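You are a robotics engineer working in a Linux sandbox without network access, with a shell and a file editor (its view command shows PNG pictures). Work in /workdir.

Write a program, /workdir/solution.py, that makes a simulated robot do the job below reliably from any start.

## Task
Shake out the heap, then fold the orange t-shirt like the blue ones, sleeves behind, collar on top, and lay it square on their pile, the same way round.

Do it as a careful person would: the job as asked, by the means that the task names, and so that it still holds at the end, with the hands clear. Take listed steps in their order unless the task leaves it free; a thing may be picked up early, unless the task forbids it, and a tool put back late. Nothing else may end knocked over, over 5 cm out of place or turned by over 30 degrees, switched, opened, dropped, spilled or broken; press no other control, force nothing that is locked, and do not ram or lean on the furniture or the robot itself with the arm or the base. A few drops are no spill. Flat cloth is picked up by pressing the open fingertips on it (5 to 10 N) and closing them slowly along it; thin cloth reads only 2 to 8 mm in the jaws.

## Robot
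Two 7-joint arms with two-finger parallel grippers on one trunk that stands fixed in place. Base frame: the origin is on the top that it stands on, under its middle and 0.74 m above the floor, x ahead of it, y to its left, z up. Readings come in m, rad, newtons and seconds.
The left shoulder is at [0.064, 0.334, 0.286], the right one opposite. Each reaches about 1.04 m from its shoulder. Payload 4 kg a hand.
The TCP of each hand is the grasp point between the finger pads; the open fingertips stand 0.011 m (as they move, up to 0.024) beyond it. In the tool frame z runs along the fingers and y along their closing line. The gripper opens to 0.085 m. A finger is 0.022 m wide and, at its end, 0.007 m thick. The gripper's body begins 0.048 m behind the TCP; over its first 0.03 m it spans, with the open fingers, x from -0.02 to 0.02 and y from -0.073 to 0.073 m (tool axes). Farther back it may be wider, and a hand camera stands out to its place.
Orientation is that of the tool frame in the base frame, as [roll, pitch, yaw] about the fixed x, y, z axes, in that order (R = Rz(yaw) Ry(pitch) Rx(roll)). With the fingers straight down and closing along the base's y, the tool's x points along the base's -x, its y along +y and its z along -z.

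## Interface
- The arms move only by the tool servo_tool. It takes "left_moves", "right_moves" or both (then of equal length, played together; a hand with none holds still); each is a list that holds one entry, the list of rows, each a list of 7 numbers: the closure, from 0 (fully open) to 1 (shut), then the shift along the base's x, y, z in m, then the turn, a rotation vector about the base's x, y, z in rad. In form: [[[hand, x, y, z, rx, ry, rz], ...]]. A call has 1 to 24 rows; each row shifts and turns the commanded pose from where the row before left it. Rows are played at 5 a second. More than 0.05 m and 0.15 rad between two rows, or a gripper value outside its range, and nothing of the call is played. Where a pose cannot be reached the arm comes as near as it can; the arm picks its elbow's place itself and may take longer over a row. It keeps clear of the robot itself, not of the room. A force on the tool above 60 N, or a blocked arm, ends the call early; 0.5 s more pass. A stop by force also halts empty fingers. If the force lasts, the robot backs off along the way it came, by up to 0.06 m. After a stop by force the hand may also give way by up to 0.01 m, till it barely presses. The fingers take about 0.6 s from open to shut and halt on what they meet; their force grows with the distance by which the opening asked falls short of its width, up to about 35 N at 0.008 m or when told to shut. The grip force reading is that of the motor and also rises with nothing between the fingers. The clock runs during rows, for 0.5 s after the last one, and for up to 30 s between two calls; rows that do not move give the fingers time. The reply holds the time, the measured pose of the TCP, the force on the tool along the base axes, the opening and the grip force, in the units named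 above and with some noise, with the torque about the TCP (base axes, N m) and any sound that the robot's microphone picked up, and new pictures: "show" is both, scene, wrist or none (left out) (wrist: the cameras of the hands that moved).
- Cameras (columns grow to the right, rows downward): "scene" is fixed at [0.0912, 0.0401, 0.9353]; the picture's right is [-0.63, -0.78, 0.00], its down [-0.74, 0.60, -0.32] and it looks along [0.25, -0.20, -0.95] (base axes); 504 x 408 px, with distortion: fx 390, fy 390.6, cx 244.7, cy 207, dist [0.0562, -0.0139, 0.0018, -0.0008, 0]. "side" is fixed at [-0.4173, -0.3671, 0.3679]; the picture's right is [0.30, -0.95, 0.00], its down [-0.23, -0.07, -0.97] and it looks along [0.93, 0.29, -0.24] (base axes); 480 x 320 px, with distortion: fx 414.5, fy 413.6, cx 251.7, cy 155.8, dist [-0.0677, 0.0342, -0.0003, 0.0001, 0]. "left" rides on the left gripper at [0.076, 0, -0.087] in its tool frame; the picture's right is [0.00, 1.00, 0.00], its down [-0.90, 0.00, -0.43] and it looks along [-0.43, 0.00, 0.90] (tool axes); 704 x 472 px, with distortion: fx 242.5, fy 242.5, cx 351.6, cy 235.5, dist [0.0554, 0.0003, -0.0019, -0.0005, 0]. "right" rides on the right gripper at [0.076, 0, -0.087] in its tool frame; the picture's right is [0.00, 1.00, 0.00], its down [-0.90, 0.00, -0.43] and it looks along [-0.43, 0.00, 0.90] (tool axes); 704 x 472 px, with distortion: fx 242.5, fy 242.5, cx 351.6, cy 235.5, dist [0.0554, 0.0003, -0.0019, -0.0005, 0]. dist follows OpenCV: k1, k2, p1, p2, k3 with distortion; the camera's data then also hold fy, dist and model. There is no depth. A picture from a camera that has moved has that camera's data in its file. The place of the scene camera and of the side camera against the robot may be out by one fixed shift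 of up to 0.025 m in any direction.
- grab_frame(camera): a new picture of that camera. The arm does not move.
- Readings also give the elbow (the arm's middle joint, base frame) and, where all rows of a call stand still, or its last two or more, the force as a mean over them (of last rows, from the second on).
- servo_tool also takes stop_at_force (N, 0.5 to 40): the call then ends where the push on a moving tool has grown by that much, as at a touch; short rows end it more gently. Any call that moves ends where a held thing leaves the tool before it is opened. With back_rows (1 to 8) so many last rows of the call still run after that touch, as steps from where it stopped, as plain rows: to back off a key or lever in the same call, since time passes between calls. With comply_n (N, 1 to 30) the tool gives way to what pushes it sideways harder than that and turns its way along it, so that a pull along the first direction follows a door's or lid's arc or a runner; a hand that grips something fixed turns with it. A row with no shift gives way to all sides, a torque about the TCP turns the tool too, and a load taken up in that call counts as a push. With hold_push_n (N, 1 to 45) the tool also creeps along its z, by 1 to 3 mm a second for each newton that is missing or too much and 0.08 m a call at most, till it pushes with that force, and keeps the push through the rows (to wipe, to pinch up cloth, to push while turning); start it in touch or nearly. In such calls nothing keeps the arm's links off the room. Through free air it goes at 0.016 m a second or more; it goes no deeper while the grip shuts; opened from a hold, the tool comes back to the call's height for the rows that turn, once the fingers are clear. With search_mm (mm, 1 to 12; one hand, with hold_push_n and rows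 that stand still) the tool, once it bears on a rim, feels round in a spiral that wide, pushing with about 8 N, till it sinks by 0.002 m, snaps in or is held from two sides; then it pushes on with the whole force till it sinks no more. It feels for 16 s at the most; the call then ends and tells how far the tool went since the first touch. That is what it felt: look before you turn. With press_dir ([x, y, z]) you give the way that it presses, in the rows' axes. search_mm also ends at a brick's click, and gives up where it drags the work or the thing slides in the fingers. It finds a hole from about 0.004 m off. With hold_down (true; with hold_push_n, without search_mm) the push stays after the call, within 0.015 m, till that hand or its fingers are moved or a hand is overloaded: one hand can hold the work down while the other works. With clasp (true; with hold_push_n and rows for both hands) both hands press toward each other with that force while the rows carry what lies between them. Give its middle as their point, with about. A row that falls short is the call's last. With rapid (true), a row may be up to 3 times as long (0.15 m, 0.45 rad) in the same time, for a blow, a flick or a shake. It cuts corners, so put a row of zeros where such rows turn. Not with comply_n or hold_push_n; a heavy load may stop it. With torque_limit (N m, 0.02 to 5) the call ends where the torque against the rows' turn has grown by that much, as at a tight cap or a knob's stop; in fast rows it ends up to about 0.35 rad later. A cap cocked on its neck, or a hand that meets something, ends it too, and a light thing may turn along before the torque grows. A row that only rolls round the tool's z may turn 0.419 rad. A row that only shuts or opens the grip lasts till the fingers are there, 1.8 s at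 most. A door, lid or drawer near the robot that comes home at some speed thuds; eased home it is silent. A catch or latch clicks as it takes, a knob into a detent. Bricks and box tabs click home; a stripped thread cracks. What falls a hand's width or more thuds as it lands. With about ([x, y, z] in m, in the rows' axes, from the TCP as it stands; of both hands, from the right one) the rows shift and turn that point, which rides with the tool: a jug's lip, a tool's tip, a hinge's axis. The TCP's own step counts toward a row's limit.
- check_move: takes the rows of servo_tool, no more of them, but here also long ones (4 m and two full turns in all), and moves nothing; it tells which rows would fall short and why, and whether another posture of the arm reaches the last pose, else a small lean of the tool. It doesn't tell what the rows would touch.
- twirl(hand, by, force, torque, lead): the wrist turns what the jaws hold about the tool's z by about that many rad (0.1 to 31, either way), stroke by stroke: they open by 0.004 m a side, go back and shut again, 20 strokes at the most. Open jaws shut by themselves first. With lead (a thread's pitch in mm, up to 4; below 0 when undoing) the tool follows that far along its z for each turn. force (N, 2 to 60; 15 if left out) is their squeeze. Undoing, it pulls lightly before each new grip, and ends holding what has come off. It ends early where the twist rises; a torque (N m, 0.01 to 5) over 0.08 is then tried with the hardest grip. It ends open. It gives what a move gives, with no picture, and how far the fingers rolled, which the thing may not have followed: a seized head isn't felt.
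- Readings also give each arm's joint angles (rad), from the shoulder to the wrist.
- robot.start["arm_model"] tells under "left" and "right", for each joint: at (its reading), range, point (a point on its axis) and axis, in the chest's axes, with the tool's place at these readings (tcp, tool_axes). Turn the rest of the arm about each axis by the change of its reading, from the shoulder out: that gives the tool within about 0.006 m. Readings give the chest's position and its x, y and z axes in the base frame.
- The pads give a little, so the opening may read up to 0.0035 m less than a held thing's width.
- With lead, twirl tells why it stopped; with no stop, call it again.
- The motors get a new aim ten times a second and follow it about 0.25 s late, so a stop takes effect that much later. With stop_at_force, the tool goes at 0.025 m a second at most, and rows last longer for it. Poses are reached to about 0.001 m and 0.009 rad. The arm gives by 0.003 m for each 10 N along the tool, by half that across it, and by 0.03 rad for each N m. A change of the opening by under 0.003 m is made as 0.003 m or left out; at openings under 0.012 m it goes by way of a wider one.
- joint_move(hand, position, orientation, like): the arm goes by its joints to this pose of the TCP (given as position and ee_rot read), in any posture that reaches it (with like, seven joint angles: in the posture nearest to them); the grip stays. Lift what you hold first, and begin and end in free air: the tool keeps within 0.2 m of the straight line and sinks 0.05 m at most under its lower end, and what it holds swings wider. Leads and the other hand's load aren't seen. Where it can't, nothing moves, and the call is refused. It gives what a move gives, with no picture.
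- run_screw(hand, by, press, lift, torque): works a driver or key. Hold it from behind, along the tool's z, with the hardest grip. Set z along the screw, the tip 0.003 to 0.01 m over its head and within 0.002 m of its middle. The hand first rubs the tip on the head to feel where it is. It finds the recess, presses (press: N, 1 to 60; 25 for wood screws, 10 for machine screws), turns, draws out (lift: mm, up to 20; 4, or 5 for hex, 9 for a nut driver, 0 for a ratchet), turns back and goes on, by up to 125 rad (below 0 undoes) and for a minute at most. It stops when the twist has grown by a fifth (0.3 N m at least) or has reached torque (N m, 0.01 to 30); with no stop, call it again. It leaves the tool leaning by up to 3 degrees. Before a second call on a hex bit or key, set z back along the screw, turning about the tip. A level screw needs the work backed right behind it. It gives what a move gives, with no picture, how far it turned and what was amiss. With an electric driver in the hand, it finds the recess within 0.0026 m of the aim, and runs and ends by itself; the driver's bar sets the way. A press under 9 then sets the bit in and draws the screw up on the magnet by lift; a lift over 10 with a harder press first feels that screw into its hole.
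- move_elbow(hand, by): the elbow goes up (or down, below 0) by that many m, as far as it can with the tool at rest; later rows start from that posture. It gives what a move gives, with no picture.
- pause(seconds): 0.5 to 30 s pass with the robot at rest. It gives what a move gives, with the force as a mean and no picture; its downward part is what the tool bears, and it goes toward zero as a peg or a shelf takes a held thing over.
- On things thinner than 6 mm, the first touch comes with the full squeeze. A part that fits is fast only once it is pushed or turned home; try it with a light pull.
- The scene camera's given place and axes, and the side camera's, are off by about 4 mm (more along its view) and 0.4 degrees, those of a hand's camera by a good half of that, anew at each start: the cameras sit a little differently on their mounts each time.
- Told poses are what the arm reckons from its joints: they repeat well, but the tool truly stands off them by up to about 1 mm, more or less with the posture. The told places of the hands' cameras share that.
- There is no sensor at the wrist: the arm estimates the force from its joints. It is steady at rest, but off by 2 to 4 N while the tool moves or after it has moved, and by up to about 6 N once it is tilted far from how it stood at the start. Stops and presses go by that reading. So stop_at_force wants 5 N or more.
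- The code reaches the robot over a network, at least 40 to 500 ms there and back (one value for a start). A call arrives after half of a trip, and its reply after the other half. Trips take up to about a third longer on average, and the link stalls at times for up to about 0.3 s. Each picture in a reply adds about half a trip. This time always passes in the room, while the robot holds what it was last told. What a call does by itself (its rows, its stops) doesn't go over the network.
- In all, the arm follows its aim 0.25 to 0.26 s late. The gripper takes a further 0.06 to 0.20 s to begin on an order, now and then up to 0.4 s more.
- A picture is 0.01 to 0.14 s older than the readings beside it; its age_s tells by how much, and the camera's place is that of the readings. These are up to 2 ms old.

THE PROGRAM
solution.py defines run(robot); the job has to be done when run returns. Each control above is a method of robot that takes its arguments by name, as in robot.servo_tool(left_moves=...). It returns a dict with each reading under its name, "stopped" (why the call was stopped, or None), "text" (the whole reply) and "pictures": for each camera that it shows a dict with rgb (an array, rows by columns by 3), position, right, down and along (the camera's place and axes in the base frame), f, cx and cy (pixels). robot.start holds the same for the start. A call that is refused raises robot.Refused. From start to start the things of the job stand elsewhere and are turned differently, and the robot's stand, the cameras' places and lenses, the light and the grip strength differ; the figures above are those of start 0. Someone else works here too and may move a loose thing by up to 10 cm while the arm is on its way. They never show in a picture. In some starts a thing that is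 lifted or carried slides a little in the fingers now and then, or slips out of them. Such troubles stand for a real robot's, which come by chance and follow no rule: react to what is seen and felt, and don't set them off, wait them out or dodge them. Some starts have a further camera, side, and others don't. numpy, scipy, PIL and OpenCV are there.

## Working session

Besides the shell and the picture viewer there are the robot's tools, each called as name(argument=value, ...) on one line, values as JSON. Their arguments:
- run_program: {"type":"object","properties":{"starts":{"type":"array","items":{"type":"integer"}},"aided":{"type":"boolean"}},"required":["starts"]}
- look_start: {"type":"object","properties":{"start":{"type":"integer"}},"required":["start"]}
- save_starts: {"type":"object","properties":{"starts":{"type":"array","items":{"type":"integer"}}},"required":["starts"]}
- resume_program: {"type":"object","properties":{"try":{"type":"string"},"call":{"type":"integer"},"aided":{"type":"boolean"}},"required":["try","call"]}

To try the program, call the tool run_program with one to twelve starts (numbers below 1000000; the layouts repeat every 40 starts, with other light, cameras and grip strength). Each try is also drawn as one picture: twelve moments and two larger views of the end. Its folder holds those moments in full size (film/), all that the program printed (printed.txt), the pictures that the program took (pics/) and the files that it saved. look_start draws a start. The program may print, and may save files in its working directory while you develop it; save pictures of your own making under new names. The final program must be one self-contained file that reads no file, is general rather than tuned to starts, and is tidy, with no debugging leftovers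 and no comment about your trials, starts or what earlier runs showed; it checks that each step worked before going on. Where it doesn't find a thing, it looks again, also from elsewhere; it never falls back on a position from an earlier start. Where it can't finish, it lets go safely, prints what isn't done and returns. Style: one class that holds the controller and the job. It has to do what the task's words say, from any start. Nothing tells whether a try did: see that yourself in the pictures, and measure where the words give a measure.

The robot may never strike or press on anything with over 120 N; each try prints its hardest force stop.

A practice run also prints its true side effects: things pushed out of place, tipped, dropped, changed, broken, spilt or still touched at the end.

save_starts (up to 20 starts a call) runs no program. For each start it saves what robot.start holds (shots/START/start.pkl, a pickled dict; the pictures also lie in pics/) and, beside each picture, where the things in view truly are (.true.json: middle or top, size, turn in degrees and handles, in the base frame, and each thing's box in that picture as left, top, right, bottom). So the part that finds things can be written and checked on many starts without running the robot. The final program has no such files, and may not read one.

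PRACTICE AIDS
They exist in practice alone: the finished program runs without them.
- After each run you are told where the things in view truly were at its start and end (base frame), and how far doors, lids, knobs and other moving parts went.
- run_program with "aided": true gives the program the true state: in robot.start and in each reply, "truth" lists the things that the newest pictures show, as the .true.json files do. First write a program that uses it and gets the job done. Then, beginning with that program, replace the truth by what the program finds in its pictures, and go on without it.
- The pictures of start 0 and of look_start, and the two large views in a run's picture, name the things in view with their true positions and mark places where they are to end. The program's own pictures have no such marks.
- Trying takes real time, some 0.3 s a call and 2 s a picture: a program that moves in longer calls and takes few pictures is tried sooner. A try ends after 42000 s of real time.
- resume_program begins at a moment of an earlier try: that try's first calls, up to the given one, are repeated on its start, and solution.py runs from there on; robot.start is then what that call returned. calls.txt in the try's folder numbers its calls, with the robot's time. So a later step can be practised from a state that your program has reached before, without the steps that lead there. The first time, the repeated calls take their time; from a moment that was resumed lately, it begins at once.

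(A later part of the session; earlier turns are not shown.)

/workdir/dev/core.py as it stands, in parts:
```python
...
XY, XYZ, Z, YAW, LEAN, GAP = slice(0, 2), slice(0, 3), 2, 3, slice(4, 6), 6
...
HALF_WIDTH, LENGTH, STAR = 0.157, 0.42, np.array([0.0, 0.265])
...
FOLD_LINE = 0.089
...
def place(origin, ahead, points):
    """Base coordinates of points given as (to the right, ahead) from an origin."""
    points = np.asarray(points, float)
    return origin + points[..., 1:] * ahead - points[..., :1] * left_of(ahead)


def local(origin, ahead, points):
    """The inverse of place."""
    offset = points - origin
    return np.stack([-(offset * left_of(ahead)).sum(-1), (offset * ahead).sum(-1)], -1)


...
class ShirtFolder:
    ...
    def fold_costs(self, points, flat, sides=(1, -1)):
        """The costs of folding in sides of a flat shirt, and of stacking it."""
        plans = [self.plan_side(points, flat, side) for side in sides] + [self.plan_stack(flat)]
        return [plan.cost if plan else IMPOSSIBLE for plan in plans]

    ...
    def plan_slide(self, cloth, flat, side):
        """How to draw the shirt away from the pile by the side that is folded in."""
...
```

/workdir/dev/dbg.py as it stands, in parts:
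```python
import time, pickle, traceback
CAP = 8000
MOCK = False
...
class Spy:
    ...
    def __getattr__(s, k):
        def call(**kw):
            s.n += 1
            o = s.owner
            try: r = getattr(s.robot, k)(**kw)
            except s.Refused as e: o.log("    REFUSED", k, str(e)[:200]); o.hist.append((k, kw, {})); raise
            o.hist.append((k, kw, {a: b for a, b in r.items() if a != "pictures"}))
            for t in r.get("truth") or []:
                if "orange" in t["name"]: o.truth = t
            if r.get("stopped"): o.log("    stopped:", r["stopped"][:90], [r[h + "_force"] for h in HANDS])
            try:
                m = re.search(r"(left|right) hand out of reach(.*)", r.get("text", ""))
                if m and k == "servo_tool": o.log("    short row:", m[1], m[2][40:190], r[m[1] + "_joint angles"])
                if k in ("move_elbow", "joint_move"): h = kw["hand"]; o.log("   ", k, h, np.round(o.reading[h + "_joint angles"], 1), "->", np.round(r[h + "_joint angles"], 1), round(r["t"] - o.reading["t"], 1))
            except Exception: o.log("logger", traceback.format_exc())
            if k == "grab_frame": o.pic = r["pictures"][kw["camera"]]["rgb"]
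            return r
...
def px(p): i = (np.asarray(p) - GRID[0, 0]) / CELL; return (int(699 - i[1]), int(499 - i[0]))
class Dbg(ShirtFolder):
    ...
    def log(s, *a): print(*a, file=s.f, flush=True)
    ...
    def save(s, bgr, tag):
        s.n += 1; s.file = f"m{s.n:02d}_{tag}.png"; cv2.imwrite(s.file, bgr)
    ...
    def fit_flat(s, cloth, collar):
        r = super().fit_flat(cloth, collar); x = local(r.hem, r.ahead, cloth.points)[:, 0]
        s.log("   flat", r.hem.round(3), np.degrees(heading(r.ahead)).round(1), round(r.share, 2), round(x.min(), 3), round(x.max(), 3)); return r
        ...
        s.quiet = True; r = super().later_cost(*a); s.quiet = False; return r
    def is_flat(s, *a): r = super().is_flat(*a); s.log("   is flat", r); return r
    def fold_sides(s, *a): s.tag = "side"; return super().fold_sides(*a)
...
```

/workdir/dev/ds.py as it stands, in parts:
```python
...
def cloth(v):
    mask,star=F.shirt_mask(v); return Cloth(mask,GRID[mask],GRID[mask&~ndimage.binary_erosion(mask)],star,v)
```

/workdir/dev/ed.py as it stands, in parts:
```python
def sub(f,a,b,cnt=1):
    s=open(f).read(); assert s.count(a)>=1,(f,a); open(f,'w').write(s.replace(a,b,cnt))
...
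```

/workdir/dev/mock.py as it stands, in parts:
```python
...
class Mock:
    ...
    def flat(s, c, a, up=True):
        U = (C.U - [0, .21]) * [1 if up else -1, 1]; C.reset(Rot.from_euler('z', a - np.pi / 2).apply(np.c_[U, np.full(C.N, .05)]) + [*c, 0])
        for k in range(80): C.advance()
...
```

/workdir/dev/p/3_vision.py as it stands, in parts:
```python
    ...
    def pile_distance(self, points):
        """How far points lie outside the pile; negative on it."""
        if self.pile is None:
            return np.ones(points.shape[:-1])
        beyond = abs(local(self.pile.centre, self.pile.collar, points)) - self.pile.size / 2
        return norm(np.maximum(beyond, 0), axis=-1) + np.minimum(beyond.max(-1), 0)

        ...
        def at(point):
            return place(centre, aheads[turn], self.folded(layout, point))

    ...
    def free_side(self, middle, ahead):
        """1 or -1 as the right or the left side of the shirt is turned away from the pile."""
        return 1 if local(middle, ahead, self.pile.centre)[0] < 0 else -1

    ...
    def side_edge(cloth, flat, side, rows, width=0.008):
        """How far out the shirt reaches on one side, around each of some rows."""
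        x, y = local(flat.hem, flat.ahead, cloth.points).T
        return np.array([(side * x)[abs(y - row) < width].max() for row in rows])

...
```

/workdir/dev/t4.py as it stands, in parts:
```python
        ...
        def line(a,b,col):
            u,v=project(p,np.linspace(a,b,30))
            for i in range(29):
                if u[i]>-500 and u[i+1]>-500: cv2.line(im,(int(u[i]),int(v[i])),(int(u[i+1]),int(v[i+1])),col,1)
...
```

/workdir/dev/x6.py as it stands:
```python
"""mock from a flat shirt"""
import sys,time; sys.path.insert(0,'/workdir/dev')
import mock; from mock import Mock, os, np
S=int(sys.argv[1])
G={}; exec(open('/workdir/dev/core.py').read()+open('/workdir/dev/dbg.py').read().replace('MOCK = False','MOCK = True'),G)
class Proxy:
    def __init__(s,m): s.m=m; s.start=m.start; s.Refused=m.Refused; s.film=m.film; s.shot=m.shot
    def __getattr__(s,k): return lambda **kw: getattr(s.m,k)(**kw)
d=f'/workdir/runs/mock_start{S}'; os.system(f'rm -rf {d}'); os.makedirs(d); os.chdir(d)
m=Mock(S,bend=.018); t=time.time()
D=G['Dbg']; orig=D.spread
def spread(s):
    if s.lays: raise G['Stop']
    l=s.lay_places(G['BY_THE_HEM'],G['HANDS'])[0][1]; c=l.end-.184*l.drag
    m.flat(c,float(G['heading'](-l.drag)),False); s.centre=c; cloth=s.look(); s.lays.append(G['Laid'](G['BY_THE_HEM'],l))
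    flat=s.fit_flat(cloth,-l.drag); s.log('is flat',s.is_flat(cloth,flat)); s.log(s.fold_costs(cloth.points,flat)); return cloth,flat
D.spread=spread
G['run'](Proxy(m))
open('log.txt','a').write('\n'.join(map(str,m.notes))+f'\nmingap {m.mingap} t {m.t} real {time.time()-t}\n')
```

```bash
cd /workdir/dev; cat mock.py | head -200; cat ed.py build.py; sed -n 70,110p p/3_vision.py
```

```text
"""Local stand-in for the robot: own cloth model, min-norm IK, simple renderer."""
import numpy as np, cv2, pickle, os, sys
sys.path.insert(0, '/workdir/dev')
from scipy.spatial.transform import Rotation as Rot
import cloth as C, kin
LAY = pickle.load(open('/workdir/dev/lay.pkl', 'rb'))
LAY[25]['pile'] = np.array([.35, .32]); LAY[25]['yaw'] = 93
HANDS = ('left', 'right')
def ext(w): return 0.024 - (0.0567 - np.sqrt(0.057 ** 2 - (w / 2 - 0.006) ** 2))
def starpoly(c, r):
    a = np.pi / 2 + np.arange(10) * np.pi / 5; k = np.where(np.arange(10) % 2, .42, 1.) * r
    return np.c_[c[0] + k * np.cos(a), c[1] + k * np.sin(a)]
TEX = np.zeros((2, 450, 500, 3), 'u1'); TEX[:] = (238, 150, 60)
px = lambda P: np.int32(np.asarray(P) * 1000 + [250, 10])
for f in (0, 1):
    cv2.polylines(TEX[f], [px(C.OUT)], True, (205, 125, 45), 3); cv2.line(TEX[f], px((-.157, .02)), px((.157, .02)), (215, 130, 50), 2)
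    cv2.ellipse(TEX[f], px((0, .42)), (58, 62 if f == 0 else 40), 0, 0, 360, (200, 120, 45), 3)
cv2.fillPoly(TEX[0], [px(starpoly((0, .265), .053))], (250, 246, 238))
PTEX = np.zeros((229, 189, 3), 'u1'); PTEX[:] = (85, 140, 200)
cv2.fillPoly(PTEX, [np.int32(starpoly((0, .06), .065) * 1000 + [94, 0])], (250, 250, 250)); cv2.ellipse(PTEX, (94, 229), (55, 55), 0, 0, 360, (65, 110, 170), 3)
POST = [(x, 0, .09, .023) for x in np.arange(-.09, .07, .03)] + [(0, 0, .015, .046), (0, 0, .05, .035)] + [(-.28 * (z - .1), 0, z, .02) for z in np.arange(.13, .9, .03)]
def spheres(p, R, P, w):
    loc = [(0, s * (w / 2 + .004), .008, .011) for s in (1, -1)] + [(0, s * (w / 2 + .008), -.02, .013) for s in (1, -1)] + [(0, s * (w / 2 * .6 + .028), -.06, .02) for s in (1, -1)]
    loc += [(0, 0, -.09, .04), (0, 0, -.125, .04), (0, 0, -.16, .042), (0, 0, -.2, .038), (0, 0, -.25, .042), (0, 0, -.31, .055), (.08, 0, -.098, .022), (.055, .025, -.165, .028), (.055, -.025, -.165, .028)]
    loc = np.array(loc); S = [np.c_[p + loc[:, :3] @ R.T, loc[:, 3]]]
    S.append(np.c_[np.linspace(P[5], P[3], 6)[1:], [.042, .042, .046, .046, .065]]); S.append(np.c_[np.linspace(P[3], P[1], 8)[1:], [.048] * 6 + [.065]])
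    S.append(np.c_[np.linspace([*P[1][:2], .2], [*P[1][:2], .02], 5), [.047] * 5])
    return np.concatenate(S)
ICO = None
def ico():
    from scipy.spatial import ConvexHull
    k = np.arange(26) + .5; z = 1 - 2 * k / 26; a = k * 2.39996; V = np.c_[np.sqrt(1 - z * z) * np.cos(a), np.sqrt(1 - z * z) * np.sin(a), z]
    return V * 1.06, ConvexHull(V).simplices
IV, IT = ico()
class Refused(Exception): pass
class Mock:
    Refused = Refused
    def __init__(s, start, heap=True, bend=0.022, film=None, slip=0.0):
        s.rng = np.random.RandomState(start); L = s.L = LAY[start % 40]; e = float(np.nanmedian(L['edge'][:2])); s.t = 0; s.notes = []; s.film = []; s.filming = film; s.slip = slip
        r2 = 2 ** .5
        if L['straight']: s.poly = np.array([(e, .6), (e, -.6), (e - .24, -.6), (e - .62, -.22), (-.15, -.22), (-.15, .22), (e - .62, .22), (e - .24, .6)]); s.poly = s.poly[cv2.convexHull(s.poly.astype('f4'), returnPoints=False)[:, 0]]
        else:
            uv = lambda u, v: ((u + v) / r2, (v - u) / r2)
            s.poly = np.array([uv(e, .58), uv(e, -.62), (-.24, -.55), (-.24, .1), (-.05, .29), (.58 * r2 - .29, .29)])
        C.table(s.poly); C.F[0] = bend; s.setpile(L['pile'], np.radians(L['yaw']))
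        C.CYL[0, 2:] = .047, .1
        s.arm = {h: kin.Arm(h) for h in HANDS}
        st = pickle.load(open(f'/workdir/shots/{start % 40}/start.pkl', 'rb')); s.st0 = st
        s.p = {}; s.R = {}; s.P = {}; s.w = {h: .085 for h in HANDS}; s.c = {h: 0. for h in HANDS}; s.hold = {h: None for h in HANDS}; s.force = {h: np.zeros(3) for h in HANDS}
        for h in HANDS: s.arm[h].q = np.array(st[h + '_joint angles']); s.p[h], s.R[h], s.P[h], _ = s.arm[h].fk(s.arm[h].q)
        s.cmd = {h: (s.p[h].copy(), s.R[h].copy()) for h in HANDS}; s.quiet = 0; s.mingap = 1; s.maxopen = 0
        s.tint = s.rng.uniform(.9, 1.1, 3) * s.rng.uniform(.75, 1.05)
        if heap: s.heap(np.array(L['heap']), start)
        s.start = s.reply(['scene']); s.start['arm_model'] = st['arm_model']
    def setpile(s, c, a):
        s.pc, s.pa = np.array(c, float), a; C.BOX[0, :2] = c; C.BOX[1, :2] = np.cos(a), np.sin(a); C.BOX[2, :2] = -np.sin(a), np.cos(a)
    def heap(s, c, seed):
        f = f'/workdir/dev/heap{seed % 13}.npy'
        if not os.path.exists(f):
            rng = np.random.RandomState(seed % 13); C.table([(-9, -9), (9, -9), (9, 9), (-9, 9)])
            C.reset(np.c_[C.U + 2, np.full(C.N, .5)]); i = C.key((rng.uniform(-.13, .13), rng.uniform(.05, .36))); C.W[i] = 0; C.KV[:] = 0; C.TH[:, 0] = i
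            for k in range(200): C.advance()
            for k in range(200):
                C.KV[i, :3] = .12 * np.sin(k * .09 + seed), .12 * np.cos(k * .07), -.22; C.advance()
            C.W[:] = 1; C.TH[:] = -1
            for k in range(260):
                d = C.X[:, :2] - C.X[:, :2].mean(0); n = np.linalg.norm(d, axis=1)[:, None]; C.EXT[:, :2] = -d / n * 25 * (n > .095) * (k < 160); C.advance()
            np.save(f, C.X[:, :3] - [*C.X[:, :2].mean(0), 0]); C.table(s.poly)
        C.reset(Rot.from_euler('z', s.rng.uniform(0, 7)).apply(np.load(f)) + [*c, 0])
        for k in range(30): C.advance()
    def flat(s, c, a, up=True):
        U = (C.U - [0, .21]) * [1 if up else -1, 1]; C.reset(Rot.from_euler('z', a - np.pi / 2).apply(np.c_[U, np.full(C.N, .05)]) + [*c, 0])
        for k in range(80): C.advance()
    def note(s, t):
        if not s.notes or s.notes[-1][1][:14] != t[:14] or s.t - s.notes[-1][0] > 3: s.notes.append((round(s.t, 1), t))
    def reply(s, cams=(), stopped=None):
        r = dict(t=s.t, stopped=stopped, text='', pictures={c: s.render(c) for c in cams})
        for h in HANDS:
            w = s.w[h] if s.hold[h] is None or s.w[h] > .006 else .005
            r.update({h + '_position': s.p[h].round(4).tolist(), h + '_ee_rot': Rot.from_matrix(s.R[h]).as_euler('xyz').tolist(), h + '_force': (s.force[h] + s.rng.normal(0, .8, 3)).round(1).tolist(),
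                      h + '_grip_width': round(w, 4), h + '_finger_force': 0, h + '_joint angles': s.arm[h].q.round(3).tolist(), h + '_elbow': s.P[h][3].tolist()})
        X = C.X[:, :3]; r['truth'] = [dict(name='orange t-shirt', centre=X.mean(0).tolist(), own_corners=X[C.KEYS[:4]].round(3).tolist(), neck=X[C.KEYS[4]].round(3).tolist(), lies_open=s.open(), top_z=float(X[:, 2].max()))]
        s.maxopen = max(s.maxopen, r['truth'][0]['lies_open'])
        return r
    def open(s):
        im = np.zeros((500, 500), 'u1')
        for t in np.int32((C.X[:, :2] - C.X[:, :2].mean(0))[C.T] * 500 * 16 + 250 * 16): cv2.fillConvexPoly(im, t, 1, shift=4)
        return round(im.sum() * 4e-6 / .1425, 2)
    def camera(s, c):
        if c in HANDS:
            R = s.R[c]; a = np.array([-.43, 0, .9]); a /= np.linalg.norm(a); r = np.array([0, 1., 0])
            return dict(position=s.p[c] + R @ [.076, 0, -.087], right=R @ r, down=R @ np.cross(a, r), along=R @ a, f=242.5, fy=242.5, cx=351.6, cy=235.5, dist=[0] * 5), 704, 472
        if c == 'film':
            a = np.array([-.62, .25, -.75]); a /= np.linalg.norm(a); r = np.cross(a, [0, 0, 1]); r /= np.linalg.norm(r)
            return dict(position=np.array([.28, -.05, .12]) - a * 1.1, right=r, down=np.cross(a, r), along=a, f=420, fy=420, cx=200, cy=160, dist=[0] * 5), 400, 320
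        p = s.st0['pictures'][c]; return {**{k: np.array(p[k]) for k in ('position', 'right', 'down', 'along')}, **{k: p[k] for k in ('f', 'cx', 'cy')}, 'fy': p['f'], 'dist': [0] * 5}, p['rgb'].shape[1], p['rgb'].shape[0]
    def render(s, c):
        p, W, H = s.camera(c); B = np.array([p['right'], p['down'], p['along']]); o = p['position']
        V = [C.X[:, :3]]; A = [np.c_[C.U, C.NRM[:, 2], C.NRM[:, 0] + .5 * C.NRM[:, 1]]]; T = [np.c_[C.T, np.ones(C.NT)]]; n = C.N
        ex, ey = C.BOX[1, :3], C.BOX[2, :3]; q = np.array([(-1, -1), (1, -1), (1, 1), (-1, 1)]); top = np.r_[s.pc, .042] + q[:, :1] * ex * .0945 + q[:, 1:] * ey * .1145
        V += [top, top * [1, 1, 0]]; A += [np.c_[(q + 1) * [94, 114], q]] * 2; T += [np.array([(0, 1, 2, 3), (0, 2, 3, 3)] + [t for i in range(4) for t in ((i, (i + 1) % 4, i + 4, 4), ((i + 1) % 4, i + 4, (i + 1) % 4 + 4, 4))]) + [n, n, n, 0]]; n += 8
        for h in HANDS + ('post',):
            S = np.array(POST) if h == 'post' else spheres(s.p[h], s.R[h], s.P[h], s.w[h])
            if c == 'top': continue
            if c == 'film' and h != 'post': S = np.r_[S[:9], S[12:13], S[-6:]]
            for i, x in enumerate(S):
                if h == c and 6 <= i <= 14: continue
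                V.append(x[:3] + IV * x[3]); A.append(np.c_[IV, IV[:, 0]]); T.append(np.c_[IT + n, np.full(len(IT), 5 if h == 'post' or i < 8 else 6)]); n += len(IV)
        V = (np.concatenate(V) - o) @ B.T; T = np.concatenate(T); z = np.where(V[:, 2] > .02, V[:, 2], -1)
        C.RV[:n, :3] = np.c_[V[:, 0] / z * p['f'] + p['cx'], V[:, 1] / z * p['f'] + p['cy'], 1 / z]; C.RA[:n] = np.concatenate(A); C.RT[:len(T)] = T; C.I[4:7] = len(T), W, H
        u, v = np.meshgrid((np.arange(W, dtype='f4') - p['cx']) / p['f'], (np.arange(H, dtype='f4') - p['cy']) / p['f']); d = np.stack([u, v, np.ones_like(u)], -1) @ B
        k = -o[2] / np.minimum(d[..., 2], -1e-6); g = o[:2] + d[..., :2] * k[..., None]; on = ((g @ C.TAB[:C.I[3], :2].T + C.TAB[:C.I[3], 2]) < 0).all(-1)
        C.ZB[:H, :W] = np.where(on, 1 / k, 0); C.IB[:] = 0; C.raster(); m = C.IB[:H, :W]; a = C.AB[:H, :W]
        im = np.where(on[..., None], np.float32([92, 135, 108]), np.float32([205, 175, 135]))
        for i, f in ((1, 0), (2, 1)):
            b = a[m == i]; t = px(b[:, :2]); im[m == i] = TEX[f][t[:, 1].clip(0, 449), t[:, 0].clip(0, 499)] * (.55 + .45 * np.abs(b[:, 2] * .95 + .25 * b[:, 3]))[:, None]
        t = np.int32(a[m == 3]); im[m == 3] = PTEX[t[:, 1].clip(0, 228), t[:, 0].clip(0, 188)]; im[m == 4] = 40, 75, 120
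        im[m == 5] = 45; im[m == 6] = 200 + 30 * a[m == 6][:, 2:3]
        zb = C.ZB[:H, :W]; dep = 1 / np.maximum(zb, .5); im *= (1 - np.clip((dep - cv2.GaussianBlur(dep, (0, 0), 2.5)) * 50, 0, .3) * (zb > 0))[..., None]
        p['rgb'] = np.clip(cv2.GaussianBlur(im, (0, 0), .7) * s.tint + s.rng.normal(0, 2, (H, W, 1)), 0, 255).astype('u1'); return p
    def grab_frame(s, camera): s.wait(.3); return s.reply([camera])
    def pause(s, seconds): s.wait(seconds); return s.reply()
    def wait(s, t):
        for k in range(int(round(t / .1))): s.tick({h: (s.p[h], s.R[h], s.w[h]) for h in HANDS})
    def shot(s, tag=''):
        im = s.render('film')['rgb'][..., ::-1].copy(); cv2.putText(im, f'{s.t:.1f} {tag}', (3, 16), 0, .5, (0, 255, 255), 1); s.film.append(im)
    def catch(s, h):
        L = (C.X[:, :3] - s.p[h]) @ s.R[h]; w = s.w[h]
        ok = (abs(L[:, 0]) < .0125) & (abs(L[:, 1]) < w / 2 + .009) & (L[:, 2] < ext(w) + .0065) & (L[:, 2] > -.05) & (C.W > 0)
        if not ok.any(): return
        i = np.nonzero(ok)[0]; L = L[i]; lay = np.clip(ext(w) - L[:, 2], 0, .03)
        y = L[:, 1]; lo, hi = max(y.min() - .006, -w / 2), min(y.max() + .006, w / 2); m = (lo + hi) / 2; half = (hi - lo) / 2
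        E = np.c_[L[:, 0], np.tanh((y - m) / .004) * (.0022 + lay * .3), .021 - np.clip(half - abs(y - m), -.0, .05) * .9 - lay * .5]
        s.hold[h] = dict(i=i, L=L, E=E, w=w); C.W[i] = 0
        C.TH[:, HANDS.index(h)] = i[np.argmin(C.GEO[:, i], axis=1)]
    def drop(s, h):
        if s.hold[h] is not None: C.W[s.hold[h]['i']] = 1; s.hold[h] = None; C.TH[:, HANDS.index(h)] = -1
    def tick(s, goal):
        """0.1 s"""
        moving = False
        for h in HANDS:
            p, R, w = goal[h]; w = np.clip(w, s.w[h] - .016, s.w[h] + .016)
            if w < s.w[h] - 1e-4 and s.hold[h] is None and s.w[h] > .008: s.catch(h)
            if w > s.w[h] + 1e-4 and w > .012: s.drop(h)
            mv = np.abs(p - s.p[h]).max() > 1e-5 or np.abs(R - s.R[h]).max() > 1e-4
            if mv:
                s.p[h], s.R[h], s.P[h], _ = s.arm[h].ik(p, R); e = np.linalg.norm(s.p[h] - p); a = Rot.from_matrix(s.R[h] @ R.T).magnitude()
                if e > .004 or a > .06: s.note(f'short {h} {e:.3f} {a:.2f} at {p.round(2)} q {s.arm[h].q.round(2)}')
            k = s.hold[h]; moving |= k is not None and (mv or w != s.w[h]); s.w[h] = w
            if k is not None:
                f = np.clip(1 - w / k['w'], 0, 1); L = k['L'] + (k['E'] - k['L']) * [f, f, np.sqrt(1 - (1 - f) ** 2)]; x = s.p[h] + L @ s.R[h].T; x[:, 2] = np.maximum(x[:, 2], .002)
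                C.KV[k['i'], :3] = (x - C.X[k['i'], :3]) / .1
                if s.slip and s.p[h][2] > .08 and mv and s.rng.rand() < s.slip: s.drop(h); s.note('slip ' + h)
            tips = s.p[h] + np.array([(x, y * (w / 2 + .004), ext(w)) for x in (-.011, .011) for y in (-1, 1)]) @ s.R[h].T
            d = tips[:, :2] - s.pc; g = np.where((abs(d @ C.BOX[1, :2]) < .0945) & (abs(d @ C.BOX[2, :2]) < .1145), .042, 0) - tips[:, 2]
            s.force[h] = np.array([0., 0, max(0, g.max() + .002) * 3300])
            if s.force[h][2] > 25: s.note(f'press {h} {s.force[h][2]:.0f} N at {s.p[h].round(3)}')
        if all(s.hold[h] is not None for h in HANDS):
            a, b = s.hold['left']['i'], s.hold['right']['i']; over = (np.linalg.norm(C.X[a, None, :3] - C.X[b, :3], axis=2) - C.GEO[np.ix_(a, b)]).max()
            d = s.p['right'] - s.p['left']; f = max(0, over) * 300 * d / np.linalg.norm(d); s.force['left'] += f; s.force['right'] -= f
            if over > .03: s.note(f'overstretch {over:.3f}')
        S = {h: spheres(s.p[h], s.R[h], s.P[h], s.w[h]) for h in HANDS}; S['post'] = np.array(POST); S['l'] = S['left'][:15]; S['r'] = S['right'][:15]; S['lb'] = S['left'][-9:]; S['rb'] = S['right'][-9:]
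        for a, b in (('left', 'right'), ('left', 'post'), ('right', 'post'), ('l', 'lb'), ('r', 'rb')):
            g = np.linalg.norm(S[a][:, None, :3] - S[b][:, :3], axis=2) - S[a][:, None, 3] - S[b][:, 3]; s.mingap = min(s.mingap, g.min())
            if g.min() < 0: s.note(f'HIT {a}-{b} {g.min():.3f} {divmod(int(g.argmin()), g.shape[1])} L{s.p["left"].round(2)} R{s.p["right"].round(2)}')
        for h in HANDS:
            if (S[h][4:15, 2] - S[h][4:15, 3]).min() < 0: s.note('HIT table ' + h)
        s.t += .1; held = any(k is not None for k in s.hold.values())
        if held: s.quiet = 0
        if s.quiet < 12: C.advance(80); s.quiet += 1
        if s.filming and held and round(s.t * 10) % s.filming == 0: s.shot()
    def servo_tool(s, left_moves=None, right_moves=None, rapid=False, stop_at_force=None, show=None, **kw):
        mv = {h: np.array(m[0], float) for h, m in (('left', left_moves), ('right', right_moves)) if m}; n = len(next(iter(mv.values()))); k = 3 if rapid else 1
        for m in mv.values():
            if len(m) != n or not 1 <= n <= 24 or np.linalg.norm(m[:, 1:4], axis=1).max() > .05 * k or np.linalg.norm(m[:, 4:], axis=1).max() > .15 * k or m[:, 0].min() < 0 or m[:, 0].max() > 1: raise Refused('bad rows')
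        s.wait(.2); f0 = {h: s.force[h].copy() for h in mv}; aim = {h: [(s.p[h], s.R[h], s.w[h])] for h in HANDS}
        for i in range(n):
            sub = 2
            if stop_at_force: sub = max(2, int(max(np.linalg.norm(m[i, 1:4]) for m in mv.values()) / .0025))
            if all(np.linalg.norm(m[i, 1:]) < .001 for m in mv.values()) and any(m[i, 0] != s.c[h] for h, m in mv.items()): sub = 8
            for h in HANDS:
                r = mv[h][i] if h in mv else np.r_[s.c[h], np.zeros(6)]; s.c[h] = r[0]
                for j in range(sub):
                    p, R, w = aim[h][-1]; aim[h].append((p + r[1:4] / sub, Rot.from_rotvec(r[4:] / sub).as_matrix() @ R, .085 * (1 - r[0])))
        N = len(aim['left']); stopped = None
        for i in range(1, N + 5):
            a, b = min(i, N - 1), min(max(i - 1, 0), N - 1)
            s.tick({h: ((aim[h][a][0] + aim[h][b][0]) / 2, aim[h][b][1], aim[h][b][2]) for h in HANDS})
            if stop_at_force and any(np.linalg.norm(s.force[h] - f0[h]) > stop_at_force for h in mv): stopped = 'stopped at touch'; s.wait(.4); break
        s.wait(.2)
        return s.reply({'wrist': list(mv), 'scene': ['scene'], 'both': ['scene', *mv]}.get(show, ()), stopped)
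    def joint_move(s, hand, position, orientation, like=None):
        a = s.arm[hand]; a.q = np.array(like, float); s.p[hand], s.R[hand], s.P[hand], _ = a.ik(np.array(position), Rot.from_euler('xyz', orientation).as_matrix(), 40); s.wait(7); return s.reply()
    def move_elbow(s, hand, by):
        a = s.arm[hand]; p, R = s.p[hand], s.R[hand]
        for k in range(60):
            best = a.q.copy(), a.fk(a.q)[2][3][2]; q0 = a.q.copy()
            for d in (.06, -.06):
                a.q = q0.copy(); a.q[2] += d; a.q[0] += d * (-1 if hand == 'right' else 1) * 0; x, _, P, _ = a.ik(p, R, W=np.array([1, 1, .01, 1, 1, 1, 1]))
                if np.linalg.norm(x - p) < .001 and P[3][2] > best[1] + 1e-4: best = a.q.copy(), P[3][2]
def sub(f,a,b,cnt=1):
    s=open(f).read(); assert s.count(a)>=1,(f,a); open(f,'w').write(s.replace(a,b,cnt))
def between(f,a,b,new):
    s=open(f).read(); i=s.index(a); j=s.index(b,i) if b else len(s); open(f,'w').write(s[:i]+new+s[j:])
H,M,V,P,D,J=('/workdir/dev/p/'+n+'.py' for n in ('1_head','2_motion','3_vision','4_plan','5_hand','6_job'))
import glob,sys
src=''.join(open(f).read() for f in sorted(glob.glob('/workdir/dev/p/[0-9]_*.py')))
open('/workdir/dev/core.py','w').write(src)
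if len(sys.argv)>1:
    open('/workdir/solution.py','w').write(src+(open('/workdir/dev/'+sys.argv[1]+'.py').read() if sys.argv[1]!='final' else ''))
                HANDS, np.arange(-1.5, 1.6, 0.5), (0, 0.2), (0, 0.05, 0.1, 0.15)):
            yaw = heading(centre - SHOULDER[hand][XY]) + turn
            ahead = towards(yaw)
            goal = pose(centre + ahead * ((height - drop) * np.tan(0.13 - tilt) - 0.076 + 0.087 * tilt),
                        height - drop - 0.087 - 0.076 * tilt, yaw, -ahead * tilt)
            depth = 0 if points is None else np.ptp(points @ ahead)
            cost = (self.strain(hand, goal[None])[0] + 12 * drop + 3 * tilt + 8 * depth
                    + 0.3 * abs(turn) + self.tangle_with_parked(hand, goal))
            choices.append((cost, hand, goal))
        _, hand, goal = min(choices, key=lambda choice: choice[0])
        self.travel({hand: goal, OTHER[hand]: self.parked(OTHER[hand])})
        for each in HANDS:
            self.square_arm(each)
        self.play({hand: [self.at[hand]]})
        return hand

    def tangle_with_parked(self, hand, goal):
        poses = {hand: goal, OTHER[hand]: self.parked(OTHER[hand])}
        return self.crowding(poses["left"][None], poses["right"][None])[0, 0]

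    @staticmethod
    def table_top(views):
        """The outline of the table in all views, less the floor that the first two see in it."""
        top = hull(np.any([largest(despeckled(view.table, 0.012)) for view in views], 0)
                   | (norm(GRID, axis=-1) < 0.06))
        seen, known = np.any([
            (view.seen, view.table | view.blue | grown(largest(despeckled(
                view.orange & ~grown(~top, 0.02), 0.006)), 0.03)) for view in views[:2]], 0)
        floor = despeckled(seen & ~known, 0.004) & grown(~top, 0.06)
        return ndimage.binary_fill_holes(largest(top & ~floor))

    def survey(self):
        """Find the table top, the heap and the pile."""
        for hand in HANDS:
            self.square_arm(hand)
        for reach, spread in ((0.38, 0.28), (0.3, 0.2), (0.42, 0.4)):
            self.travel({hand: pose((reach, spread * SIDE[hand]), 0.44) for hand in HANDS})
            self.play({"left": [self.at["left"]]})
            views = [self.view(hand, 0.0) for hand in HANDS]
            self.travel({hand: self.parked(hand) for hand in HANDS})
            views.append(self.view("scene", 0.0))
```

```bash
cd /workdir/dev; python3 - <<'EOF'
from ed import *
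sub('x6.py',"""    flat=s.fit_flat(cloth,-l.drag); s.log('is flat',s.is_flat(cloth,flat)); s.log(s.fold_costs(cloth.points,flat)); return cloth,flat""",
"""    flat=s.fit_flat(cloth,-l.drag); side=s.free_side(cloth.points.mean(0),flat.ahead); s.log('is flat',s.is_flat(cloth,flat,side)); s.log(s.fold_costs(cloth.points,flat)); return cloth,flat,side""")
sub('dbg.py','CAP = 8000','CAP = 9000')
sub('dbg.py',"""    def is_flat(s, *a)""","""    def plan_slide(s, *a):
        s.quiet = True; r = super().plan_slide(*a); s.quiet = False
        s.log("  SLIDE", round(r.cost, 1), r.spots and (local(a[1].hem, a[1].ahead, place(r.choice[1].hem, r.choice[1].ahead, [(0, 0), (0, LENGTH)])).round(3).tolist(), list(r.spots))); return r
    def fit_fold(s, cloth, flat, side):
        s.log("   fold edge", side, s.side_edge(cloth, flat, side, np.linspace(.05, .33, 8)).round(3), "other", s.side_edge(cloth, flat, -side, np.linspace(.05, .33, 8)).round(3), "pile", s.pile_distance(cloth.outline).min().round(3))
        s.hist.append(("fit_fold", dict(flat=tuple(flat), side=side, file=s.file), {}))
        return super().fit_fold(cloth, flat, side)
    def view(s, camera, height=None):
        s.lastview = super().view(camera, height); return s.lastview
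    def overhang(s, hand, flat, side):
        r = super().overhang(hand, flat, side); im = s.lastview.rgb[::-1, ::-1, ::-1].copy()
        cv2.line(im, *[px(place(flat.hem, flat.ahead, (side * FOLD_LINE, y))) for y in (0, .4)], (255, 0, 0), 1)
        c = np.clip(px(s.at[hand][XY]), 100, (600, 400)); s.save(im[c[1] - 100:c[1] + 100, c[0] - 100:c[0] + 100], "over" + hand[0]); s.save(s.pic[..., ::-1], "overraw" + hand[0])
        s.hist.append(("overhang", dict(hand=hand, flat=tuple(flat), side=side, at=s.at[hand].copy(), file=s.file, cam=s.cam), {}))
        s.log("   overhang", hand, None if r is None else round(r, 3), "hand at", local(flat.hem, flat.ahead, s.at[hand][XY]).round(3), s.file); return r
    def is_flat(s, *a)""")
sub('dbg.py',"""o.pic = r["pictures"][kw["camera"]]["rgb"]""","""o.pic = r["pictures"][kw["camera"]]["rgb"]; o.cam = {a: b for a, b in r["pictures"][kw["camera"]].items() if a != "rgb"}""")
EOF
python3 build.py dbg; (time python3 x6.py 12) 2>&1 | tail -5 & (time python3 x6.py 18) 2>&1 | tail -5; wait; cd ..; for s in 12 18; do echo == $s; cut -c1-260 runs/mock_start$s/log.txt; done
```

```text
real	1m31.296s
user	1m27.990s
sys	0m0.411s

real	1m37.957s
user	1m33.205s
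sys	0m0.399s
== 12
    joint_move right [ 0.2  0.4  0.8  1.6 -0.3  1.2 -2.5] -> [-0.4  0.3  0.   1.6  0.   1.2 -2.8] 7.0
   pile [ 0.448 -0.005] 140.1 [0.2   0.244] True
[20s 9 #10] surveyed l [0.434, -0.01, 0.393] F[0.8, 1.5, 1.1] w0.085 r [0.36, -0.5, 0.33] F[-0.0, -0.7, -0.8] w0.085
   table 0.638
    joint_move left [ 0.2  0.1  0.8  1.7 -0.1  1.4  0.6] -> [-0.5  0.1  0.   1.7 -0.   1.4  0.5] 7.0
    joint_move right [-0.2 -0.1 -0.8  1.4 -0.1  1.8  0.1] -> [ 0.7 -0.1  0.   1.4  0.   1.8  0. ] 7.0
[42s 31 #18] looked heap l [0.36, 0.5, 0.33] F[0.6, -0.1, -0.3] w0.085 r [0.328, -0.106, 0.463] F[0.5, 0.7, -0.6] w0.085
   truth {'own_corners': [[0.011, -0.103, 0.002], [0.238, 0.114, 0.002], [0.515, -0.069, 0.044], [0.193, -0.392, 0.002]], 'neck': [0.403, -0.269, 0.002], 'lies_open': 0.94, 'top_z': 0.049} area 0.133 star 0.0
   flat [0.125 0.007] -45.1 1.0 -0.22 0.231
   is flat True
is flat True
   plan 3.8 (0.1s) [[0.044, -0.101], [0.199, -0.347]] {'l': [0.04, -0.1, 0.02, -0.79, 0.0, -0.0], 'r': [0.21, -0.35, 0.03, -0.79, 0.34, -0.34]} 
   plan 0.2 (0.1s) [[0.234, 0.081], [0.473, -0.075]] {'l': [0.23, 0.08, 0.02, -0.79, 0.0, -0.0], 'r': [0.47, -0.08, 0.07, 2.35, -0.0, 0.0]} 
   plan 1.8 (0.3s) [[0.43, -0.194], [0.325, -0.299]] {'l': [0.43, -0.19, 0.03, 0.78, 0.17, 0.17], 'r': [0.33, -0.3, 0.02, 0.78, 0.0, 0.0]} 
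[np.float64(3.8238101886468865), np.float64(0.17401595834574965), np.float64(1.7773519248661707)]
   plan 3.8 (0.1s) [[0.044, -0.101], [0.199, -0.347]] {'l': [0.04, -0.1, 0.02, -0.79, 0.0, -0.0], 'r': [0.21, -0.35, 0.03, -0.79, 0.34, -0.34]} 
    joint_move left [ 1.1  0.4 -0.7  1.8  0.3  1.  -1.2] -> [ 1.6  0.3  0.   1.9 -0.   0.9 -0.9] 7.0
    joint_move right [-0.1  0.2  0.7  2.2 -0.2  1.2  0.1] -> [-0.7  0.2 -0.   2.2 -0.1  1.2 -0.1] 7.0
[69s 34 #27] pinched l [0.044, -0.101, 0.024] F[-1.1, 0.6, 6.2] w0.005 r [0.207, -0.354, 0.025] F[0.5, 2.2, 11.7] w0.005
   overhang left -0.009 hand at [0.049 0.02 ] m03_overrawl.png
   overhang right 0.003 hand at [0.006 0.303] m05_overrawr.png
    joint_move left [-0.1  0.1  0.5  1.7 -0.   1.4  0.6] -> [-0.5  0.1  0.   1.7 -0.   1.4  0.5] 7.0
[91s 40 #38] looked side l [0.36, 0.5, 0.33] F[-0.1, 0.8, 0.6] w0.085 r [0.332, -0.084, 0.463] F[-0.6, -0.7, 0.3] w0.085
   truth {'own_corners': [[0.087, -0.021, 0.006], [0.239, 0.115, 0.002], [0.515, -0.069, 0.044], [0.384, -0.193, 0.006]], 'neck': [0.401, -0.269, 0.002], 'lies_open': 0.72, 'top_z': 0.048} area 0.104 star 0.0
   fold edge 1 [0.097 0.099 0.097 0.096 0.097 0.094 0.093 0.093] other [0.156 0.154 0.146 0.143 0.143 0.189 0.207 0.22 ] pile -0.077
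  SLIDE 18.4 ([[0.11, -0.0], [0.11, 0.42]], ['left', 'right'])
    joint_move left [ 1.   0.4 -0.6  1.8  0.3  1.  -0.9] -> [ 1.4  0.4  0.   1.8 -0.   1.  -0.6] 7.0
[110s 52 #46] pinched l [0.134, -0.105, 0.024] F[0.0, 0.8, 5.4] w0.005 r [0.292, -0.255, 0.025] F[0.1, 0.8, 6.3] w0.005
    joint_move left [-0.   0.1  0.6  1.7 -0.   1.4  0.6] -> [-0.5  0.1  0.   1.7 -0.   1.4  0.5] 7.0
[127s 55 #52] looked side l [0.36, 0.5, 0.33] F[-0.2, -0.9, 0.8] w0.085 r [0.189, -0.228, 0.463] F[0.9, -0.1, 1.0] w0.085
   truth {'own_corners': [[0.008, -0.102, 0.006], [0.162, 0.042, 0.002], [0.449, -0.147, 0.002], [0.305, -0.279, 0.006]], 'neck': [0.318, -0.352, 0.002], 'lies_open': 0.75, 'top_z': 0.023} area 0.107 star 0.0
   fold edge 1 [0.088 0.088 0.088 0.088 0.09  0.089 0.091 0.095] other [0.17  0.167 0.167 0.167 0.165 0.202 0.217 0.232] pile 0.011
   plan 3.5 (0.2s) [[0.159, 0.008], [0.407, -0.153]] {'l': [0.16, 0.01, 0.02, -0.79, 0.0, -0.0], 'r': [0.4, -0.16, 0.02, -0.92, 0.0, -0.0]} 
    joint_move left [ 0.5  0.2 -0.7  2.2  0.1  0.9 -0.5] -> [ 1.2  0.1  0.   2.2 -0.   0.9 -0.4] 7.0
[146s 58 #60] pinched l [0.159, 0.008, 0.024] F[-0.9, -1.0, 6.1] w0.005 r [0.397, -0.162, 0.024] F[-0.7, -0.5, 5.1] w0.005
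   overhang left -0.007 hand at [-0.041  0.021] m09_overrawl.png
   overhang right 0.002 hand at [0.001 0.31 ] m11_overrawr.png
    joint_move left [ 0.1  0.1  0.7  1.7 -0.1  1.4  0.6] -> [-0.5  0.1  0.   1.7 -0.   1.4  0.5] 7.0
    joint_move right [-0.4 -0.4 -0.5  1.6 -0.2  1.9  0.5] -> [ 0.7 -0.3  0.   1.6  0.   1.9  0. ] 7.0
[171s 65 #69] looked side l [0.36, 0.5, 0.33] F[0.4, 0.9, 0.5] w0.085 r [0.188, -0.229, 0.463] F[-0.5, 1.2, 0.2] w0.085
   truth {'own_corners': [[0.008, -0.1, 0.006], [0.055, -0.063, 0.006], [0.248, -0.35, 0.015], [0.306, -0.272, 0.006]], 'neck': [0.318, -0.351, 0.002], 'lies_open': 0.49, 'top_z': 0.024} area 0.072 star 0.0
   strip [ 0.041 -0.074] -45.0 1.0 [-0.091 -0.01 ] [0.094 0.414] [np.float64(0.174), np.float64(0.177), np.float64(0.177), np.float64(0.174), np.float64(0.177)]
    joint_move left [ 0.4  0.5 -0.6  1.   0.3  1.7 -0.2] -> [ 0.7  0.5  0.   1.  -0.   1.7  0. ] 7.0
    joint_move right [ 0.2  0.1  0.8  1.7 -0.1  1.4  0.6] -> [-0.5  0.1  0.   1.7 -0.   1.4  0.5] 7.0
   pile [ 0.448 -0.005] 140.0 [0.2   0.245] True
   plan 27.8 (0.9s) [[0.339, -0.279], [0.246, -0.372]] {'l': [0.34, -0.27, 0.03, 0.92, 0.15, 0.19], 'r': [0.25, -0.37, 0.03, -2.75, 0.22, 0.09]} 
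[202s 69 #81] pinched l [0.342, -0.274, 0.026] F[0.8, -0.8, 7.7] w0.005 r [0.25, -0.37, 0.026] F[0.9, 0.6, 8.2] w0.005
[209s 83 #84] stretched 0.136 -> 0.136 l [0.485, 0.052, 0.472] F[1.2, 0.9, 0.1] w0.005 r [0.398, -0.052, 0.473] F[-0.2, 0.7, 0.4] w0.005
   path {'left': [[0.068, 0.009], [0.068, -0.144], [0.068, -0.077], [0.068, 0.001], [0.068, 0.046], [0.068, 0.076]], 'right': [[-0.068, 0.009], [-0.068, -0.144], [-0.068, -0.077], [-0.068, 0.001], [-0.068, 0.046], [-0.068, 0.076]]}
[209s 84 #86] hang l [0.485, 0.052, 0.472] F[1.2, 0.9, 0.1] w0.005 r [0.398, -0.052, 0.473] F[-0.2, 0.7, 0.4] w0.005
   on pile [[-0.014, 0.094, 0.109], [0.069, 0.096, 0.111], [-0.039, 0.039, 0.421], [0.04, 0.026, 0.442], [0.003, -0.019, 0.473]] 0.4853852689266205
[213s 88 #89] mid l [0.602, -0.046, 0.262] F[-0.9, -0.8, -0.4] w0.005 r [0.515, -0.15, 0.263] F[-1.4, 1.1, 0.0] w0.005
   on pile [[-0.1, 0.061, 0.04], [0.175, -0.012, 0.002], [-0.029, -0.124, 0.196], [0.037, -0.127, 0.231], [0.003, -0.171, 0.266]] 0.2753337323665619
[217s 91 #90] down l [0.433, 0.096, 0.078] F[0.5, -0.5, -1.8] w0.005 r [0.346, -0.008, 0.078] F[-2.0, 1.6, -0.4] w0.005
   on pile [[-0.1, 0.061, 0.039], [0.176, -0.013, 0.002], [-0.011, 0.068, 0.044], [0.043, 0.083, 0.048], [0.002, 0.052, 0.077]] 0.08951475471258163
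    move_elbow right [ 0.2  0.4 -0.8  2.3 -0.5  0.1 -2.9] -> [ 0.8  0.2 -0.   2.3 -1.3  0.3 -2.1] 1.5
    joint_move left [ 0.   0.1  0.6  1.7 -0.1  1.4  0.6] -> [-0.5  0.1  0.   1.7 -0.   1.4  0.5] 7.0
[234s 94 #96] looked end l [0.36, 0.5, 0.33] F[0.0, 1.1, 0.7] w0.085 r [0.438, -0.007, 0.413] F[0.8, -0.9, 0.4] w0.085
   truth {'own_corners': [[0.337, -0.042, 0.039], [0.571, 0.121, 0.002], [0.391, 0.031, 0.044], [0.397, 0.087, 0.048]], 'neck': [0.341, 0.076, 0.016], 'lies_open': 0.41, 'top_z': 0.075} area 0.054 star 0.0028
   on pile [[-0.1, 0.061, 0.039], [0.176, -0.013, 0.002], [-0.009, 0.067, 0.044], [0.038, 0.098, 0.048], [-0.007, 0.134, 0.016]] 0.07537414878606796
STACK BAD [[-0.115, -0.104, 0.151, 0.162], [-0.113, -0.104, 0.132, 0.143]]
[234s 94 #96] end l [0.36, 0.5, 0.33] F[0.0, 1.1, 0.7] w0.085 r [0.438, -0.007, 0.413] F[0.8, -0.9, 0.4] w0.085

mingap 0.024258302048912085 t 234.19999999999098 real 94.48936009407043
== 18
    joint_move right [-0.   0.   0.3  1.7 -0.   1.4 -2.8] -> [-0.4  0.   0.   1.7  0.   1.4 -2.8] 7.0
   pile [ 0.456 -0.017] 125.9 [0.199 0.244] True
[20s 9 #10] surveyed l [0.442, -0.022, 0.393] F[1.1, 1.3, -0.9] w0.085 r [0.36, -0.5, 0.33] F[-1.4, -1.7, -0.2] w0.085
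   table 0.635
[24s 43 #13] looked heap l [0.198, 0.038, 0.463] F[-0.4, 0.4, -0.3] w0.085 r [0.36, -0.5, 0.33] F[1.3, -1.4, -0.2] w0.085
   truth {'own_corners': [[-0.002, 0.197, 0.002], [0.302, 0.272, 0.002], [0.453, -0.025, 0.044], [0.012, -0.147, 0.002]], 'neck': [0.256, -0.143, 0.002], 'lies_open': 0.95, 'top_z': 0.046} area 0.134 star 0.0
   flat [0.149 0.233] -74.6 1.0 -0.222 0.23
   is flat True
is flat True
   plan 11.9 (0.1s) [[0.028, 0.182], [0.039, -0.112]] {'l': [0.03, 0.17, 0.03, -1.3, 0.1, -0.35], 'r': [0.05, -0.11, 0.03, -0.91, -0.07, 0.09]} 
   plan 1.2 (0.2s) [[0.283, 0.245], [0.411, -0.01]] {'l': [0.28, 0.24, 0.03, -1.3, 0.03, -0.12], 'r': [0.41, -0.01, 0.07, 1.84, -0.0, 0.0]} 
   plan 3.2 (0.1s) [[0.315, -0.092], [0.173, -0.131]] {'l': [0.32, -0.09, 0.03, 0.27, 0.12, 0.03], 'r': [0.18, -0.13, 0.03, 3.41, 0.12, 0.03]} 
[np.float64(11.881613595364792), np.float64(1.157644912564144), np.float64(3.2303864451064395)]
   plan 11.9 (0.1s) [[0.028, 0.182], [0.039, -0.112]] {'l': [0.03, 0.17, 0.03, -1.3, 0.1, -0.35], 'r': [0.05, -0.11, 0.03, -0.91, -0.07, 0.09]} 
    joint_move right [-0.3 -0.1 -1.7  2.3 -0.2  1.1 -2.2] -> [ 1.6  0.   0.   2.3 -0.1  1.  -2.5] 7.0
[43s 46 #21] pinched l [0.03, 0.175, 0.026] F[-0.7, -0.4, 7.3] w0.005 r [0.05, -0.107, 0.025] F[0.1, -0.7, 6.1] w0.005
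   overhang left -0.001 hand at [0.052 0.017] m03_overrawl.png
   overhang right -0.003 hand at [0.005 0.304] m05_overrawr.png
    joint_move right [ 0.8  0.2 -0.6  1.1  0.1  1.8 -1.1] -> [ 1.2  0.2  0.   1.1 -0.   1.8 -1. ] 7.0
[61s 51 #29] looked side l [0.36, 0.5, 0.33] F[-0.5, 1.0, 0.3] w0.085 r [0.201, 0.03, 0.463] F[1.3, 0.5, 0.6] w0.085
   truth {'own_corners': [[0.098, 0.226, 0.006], [0.298, 0.272, 0.002], [0.453, -0.025, 0.044], [0.277, -0.065, 0.007]], 'neck': [0.256, -0.142, 0.002], 'lies_open': 0.73, 'top_z': 0.046} area 0.105 star 0.0
   fold edge 1 [0.101 0.101 0.1   0.098 0.098 0.095 0.092 0.09 ] other [0.155 0.155 0.155 0.155 0.155 0.19  0.207 0.222] pile -0.091
  SLIDE 52.1 ([[0.002, 0.016], [0.102, 0.424]], ['left', 'right'])
    joint_move left [ 0.6  0.  -0.7  2.3  0.   1.1 -0.1] -> [ 1.4  0.   0.   2.3 -0.   1.1 -0.1] 7.0
[79s 69 #37] pinched l [0.101, 0.124, 0.026] F[0.5, 0.5, 7.2] w0.005 r [0.168, -0.077, 0.025] F[-0.7, -0.3, 6.4] w0.005
    move_elbow left [ 0.6  0.4 -0.6  2.3 -0.2  0.8  0.5] -> [ 1.   0.3  0.   2.3 -0.5  0.9  0.8] 1.5
    joint_move right [ 0.1  0.1  0.7  1.7 -0.1  1.4  0.6] -> [-0.5  0.1  0.   1.7 -0.   1.4  0.5] 7.0
[97s 72 #44] looked side l [0.146, 0.003, 0.463] F[-0.3, -1.4, -0.7] w0.085 r [0.36, -0.5, 0.33] F[1.1, 0.1, -1.8] w0.085
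   truth {'own_corners': [[0.085, 0.219, 0.006], [0.285, 0.241, 0.002], [0.385, -0.082, 0.044], [0.206, -0.106, 0.006]], 'neck': [0.173, -0.169, 0.002], 'lies_open': 0.73, 'top_z': 0.044} area 0.105 star 0.0
   fold edge 1 [0.099 0.098 0.094 0.092 0.087 0.089 0.088 0.085] other [0.155 0.156 0.158 0.159 0.16  0.195 0.218 0.227] pile -0.005
   plan 51.4 (0.2s) [[0.263, 0.211], [0.352, -0.072]] {'l': [0.26, 0.21, 0.03, -1.46, 0.01, -0.12], 'r': [0.34, -0.07, 0.02, 1.29, 0.0, 0.0]} 
    joint_move left [0.9 0.  0.5 2.3 0.1 0.9 1. ] -> [0.4 0.  0.  2.3 0.1 0.9 0.9] 7.0
    joint_move right [ 0.2  0.3 -0.5  2.   0.2  0.9  0.5] -> [ 0.6  0.3  0.   2.  -0.   0.9  0.7] 7.0
[123s 75 #53] pinched l [0.263, 0.209, 0.025] F[-1.0, 1.0, 5.9] w0.005 r [0.338, -0.074, 0.024] F[-0.6, -0.4, 5.0] w0.005
   overhang left -0.011 hand at [-0.046  0.017] m09_overrawl.png
   overhang right -0.007 hand at [-0.01   0.308] m11_overrawr.png
    joint_move right [ 1.4 -0.2  1.7  1.7  0.2  1.4  0.3] -> [-0.5  0.1  0.   1.7 -0.   1.4  0.5] 7.0
[139s 79 #61] looked side l [0.144, 0.003, 0.463] F[-1.5, 0.8, 0.7] w0.085 r [0.36, -0.5, 0.33] F[-0.5, -0.5, 0.0] w0.085
   truth {'own_corners': [[-0.024, 0.201, 0.002], [0.147, 0.229, 0.006], [0.094, -0.108, 0.023], [0.202, -0.041, 0.006]], 'neck': [0.173, -0.169, 0.002], 'lies_open': 0.54, 'top_z': 0.036} area 0.078 star 0.0
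   strip [0.089 0.217] -77.0 0.64 [-0.126 -0.01 ] [0.122 0.42 ] [np.float64(0.241), np.float64(0.212), np.float64(0.17), np.float64(0.168), np.float64(0.156)]
[139s 79 #61] SETBACK the sides are not folded in evenly l [0.144, 0.003, 0.463] F[-1.5, 0.8, 0.7] w0.085 r [0.36, -0.5, 0.33] F[-0.5, -0.5, 0.0] w0.085
[141s 80 #62] end l [0.144, 0.004, 0.513] F[-0.8, -0.0, 1.2] w0.05 r [0.36, -0.5, 0.38] F[-1.0, 1.5, 0.1] w0.05

mingap 0.014899644408078935 t 141.19999999999627 real 79.5183584690094
```

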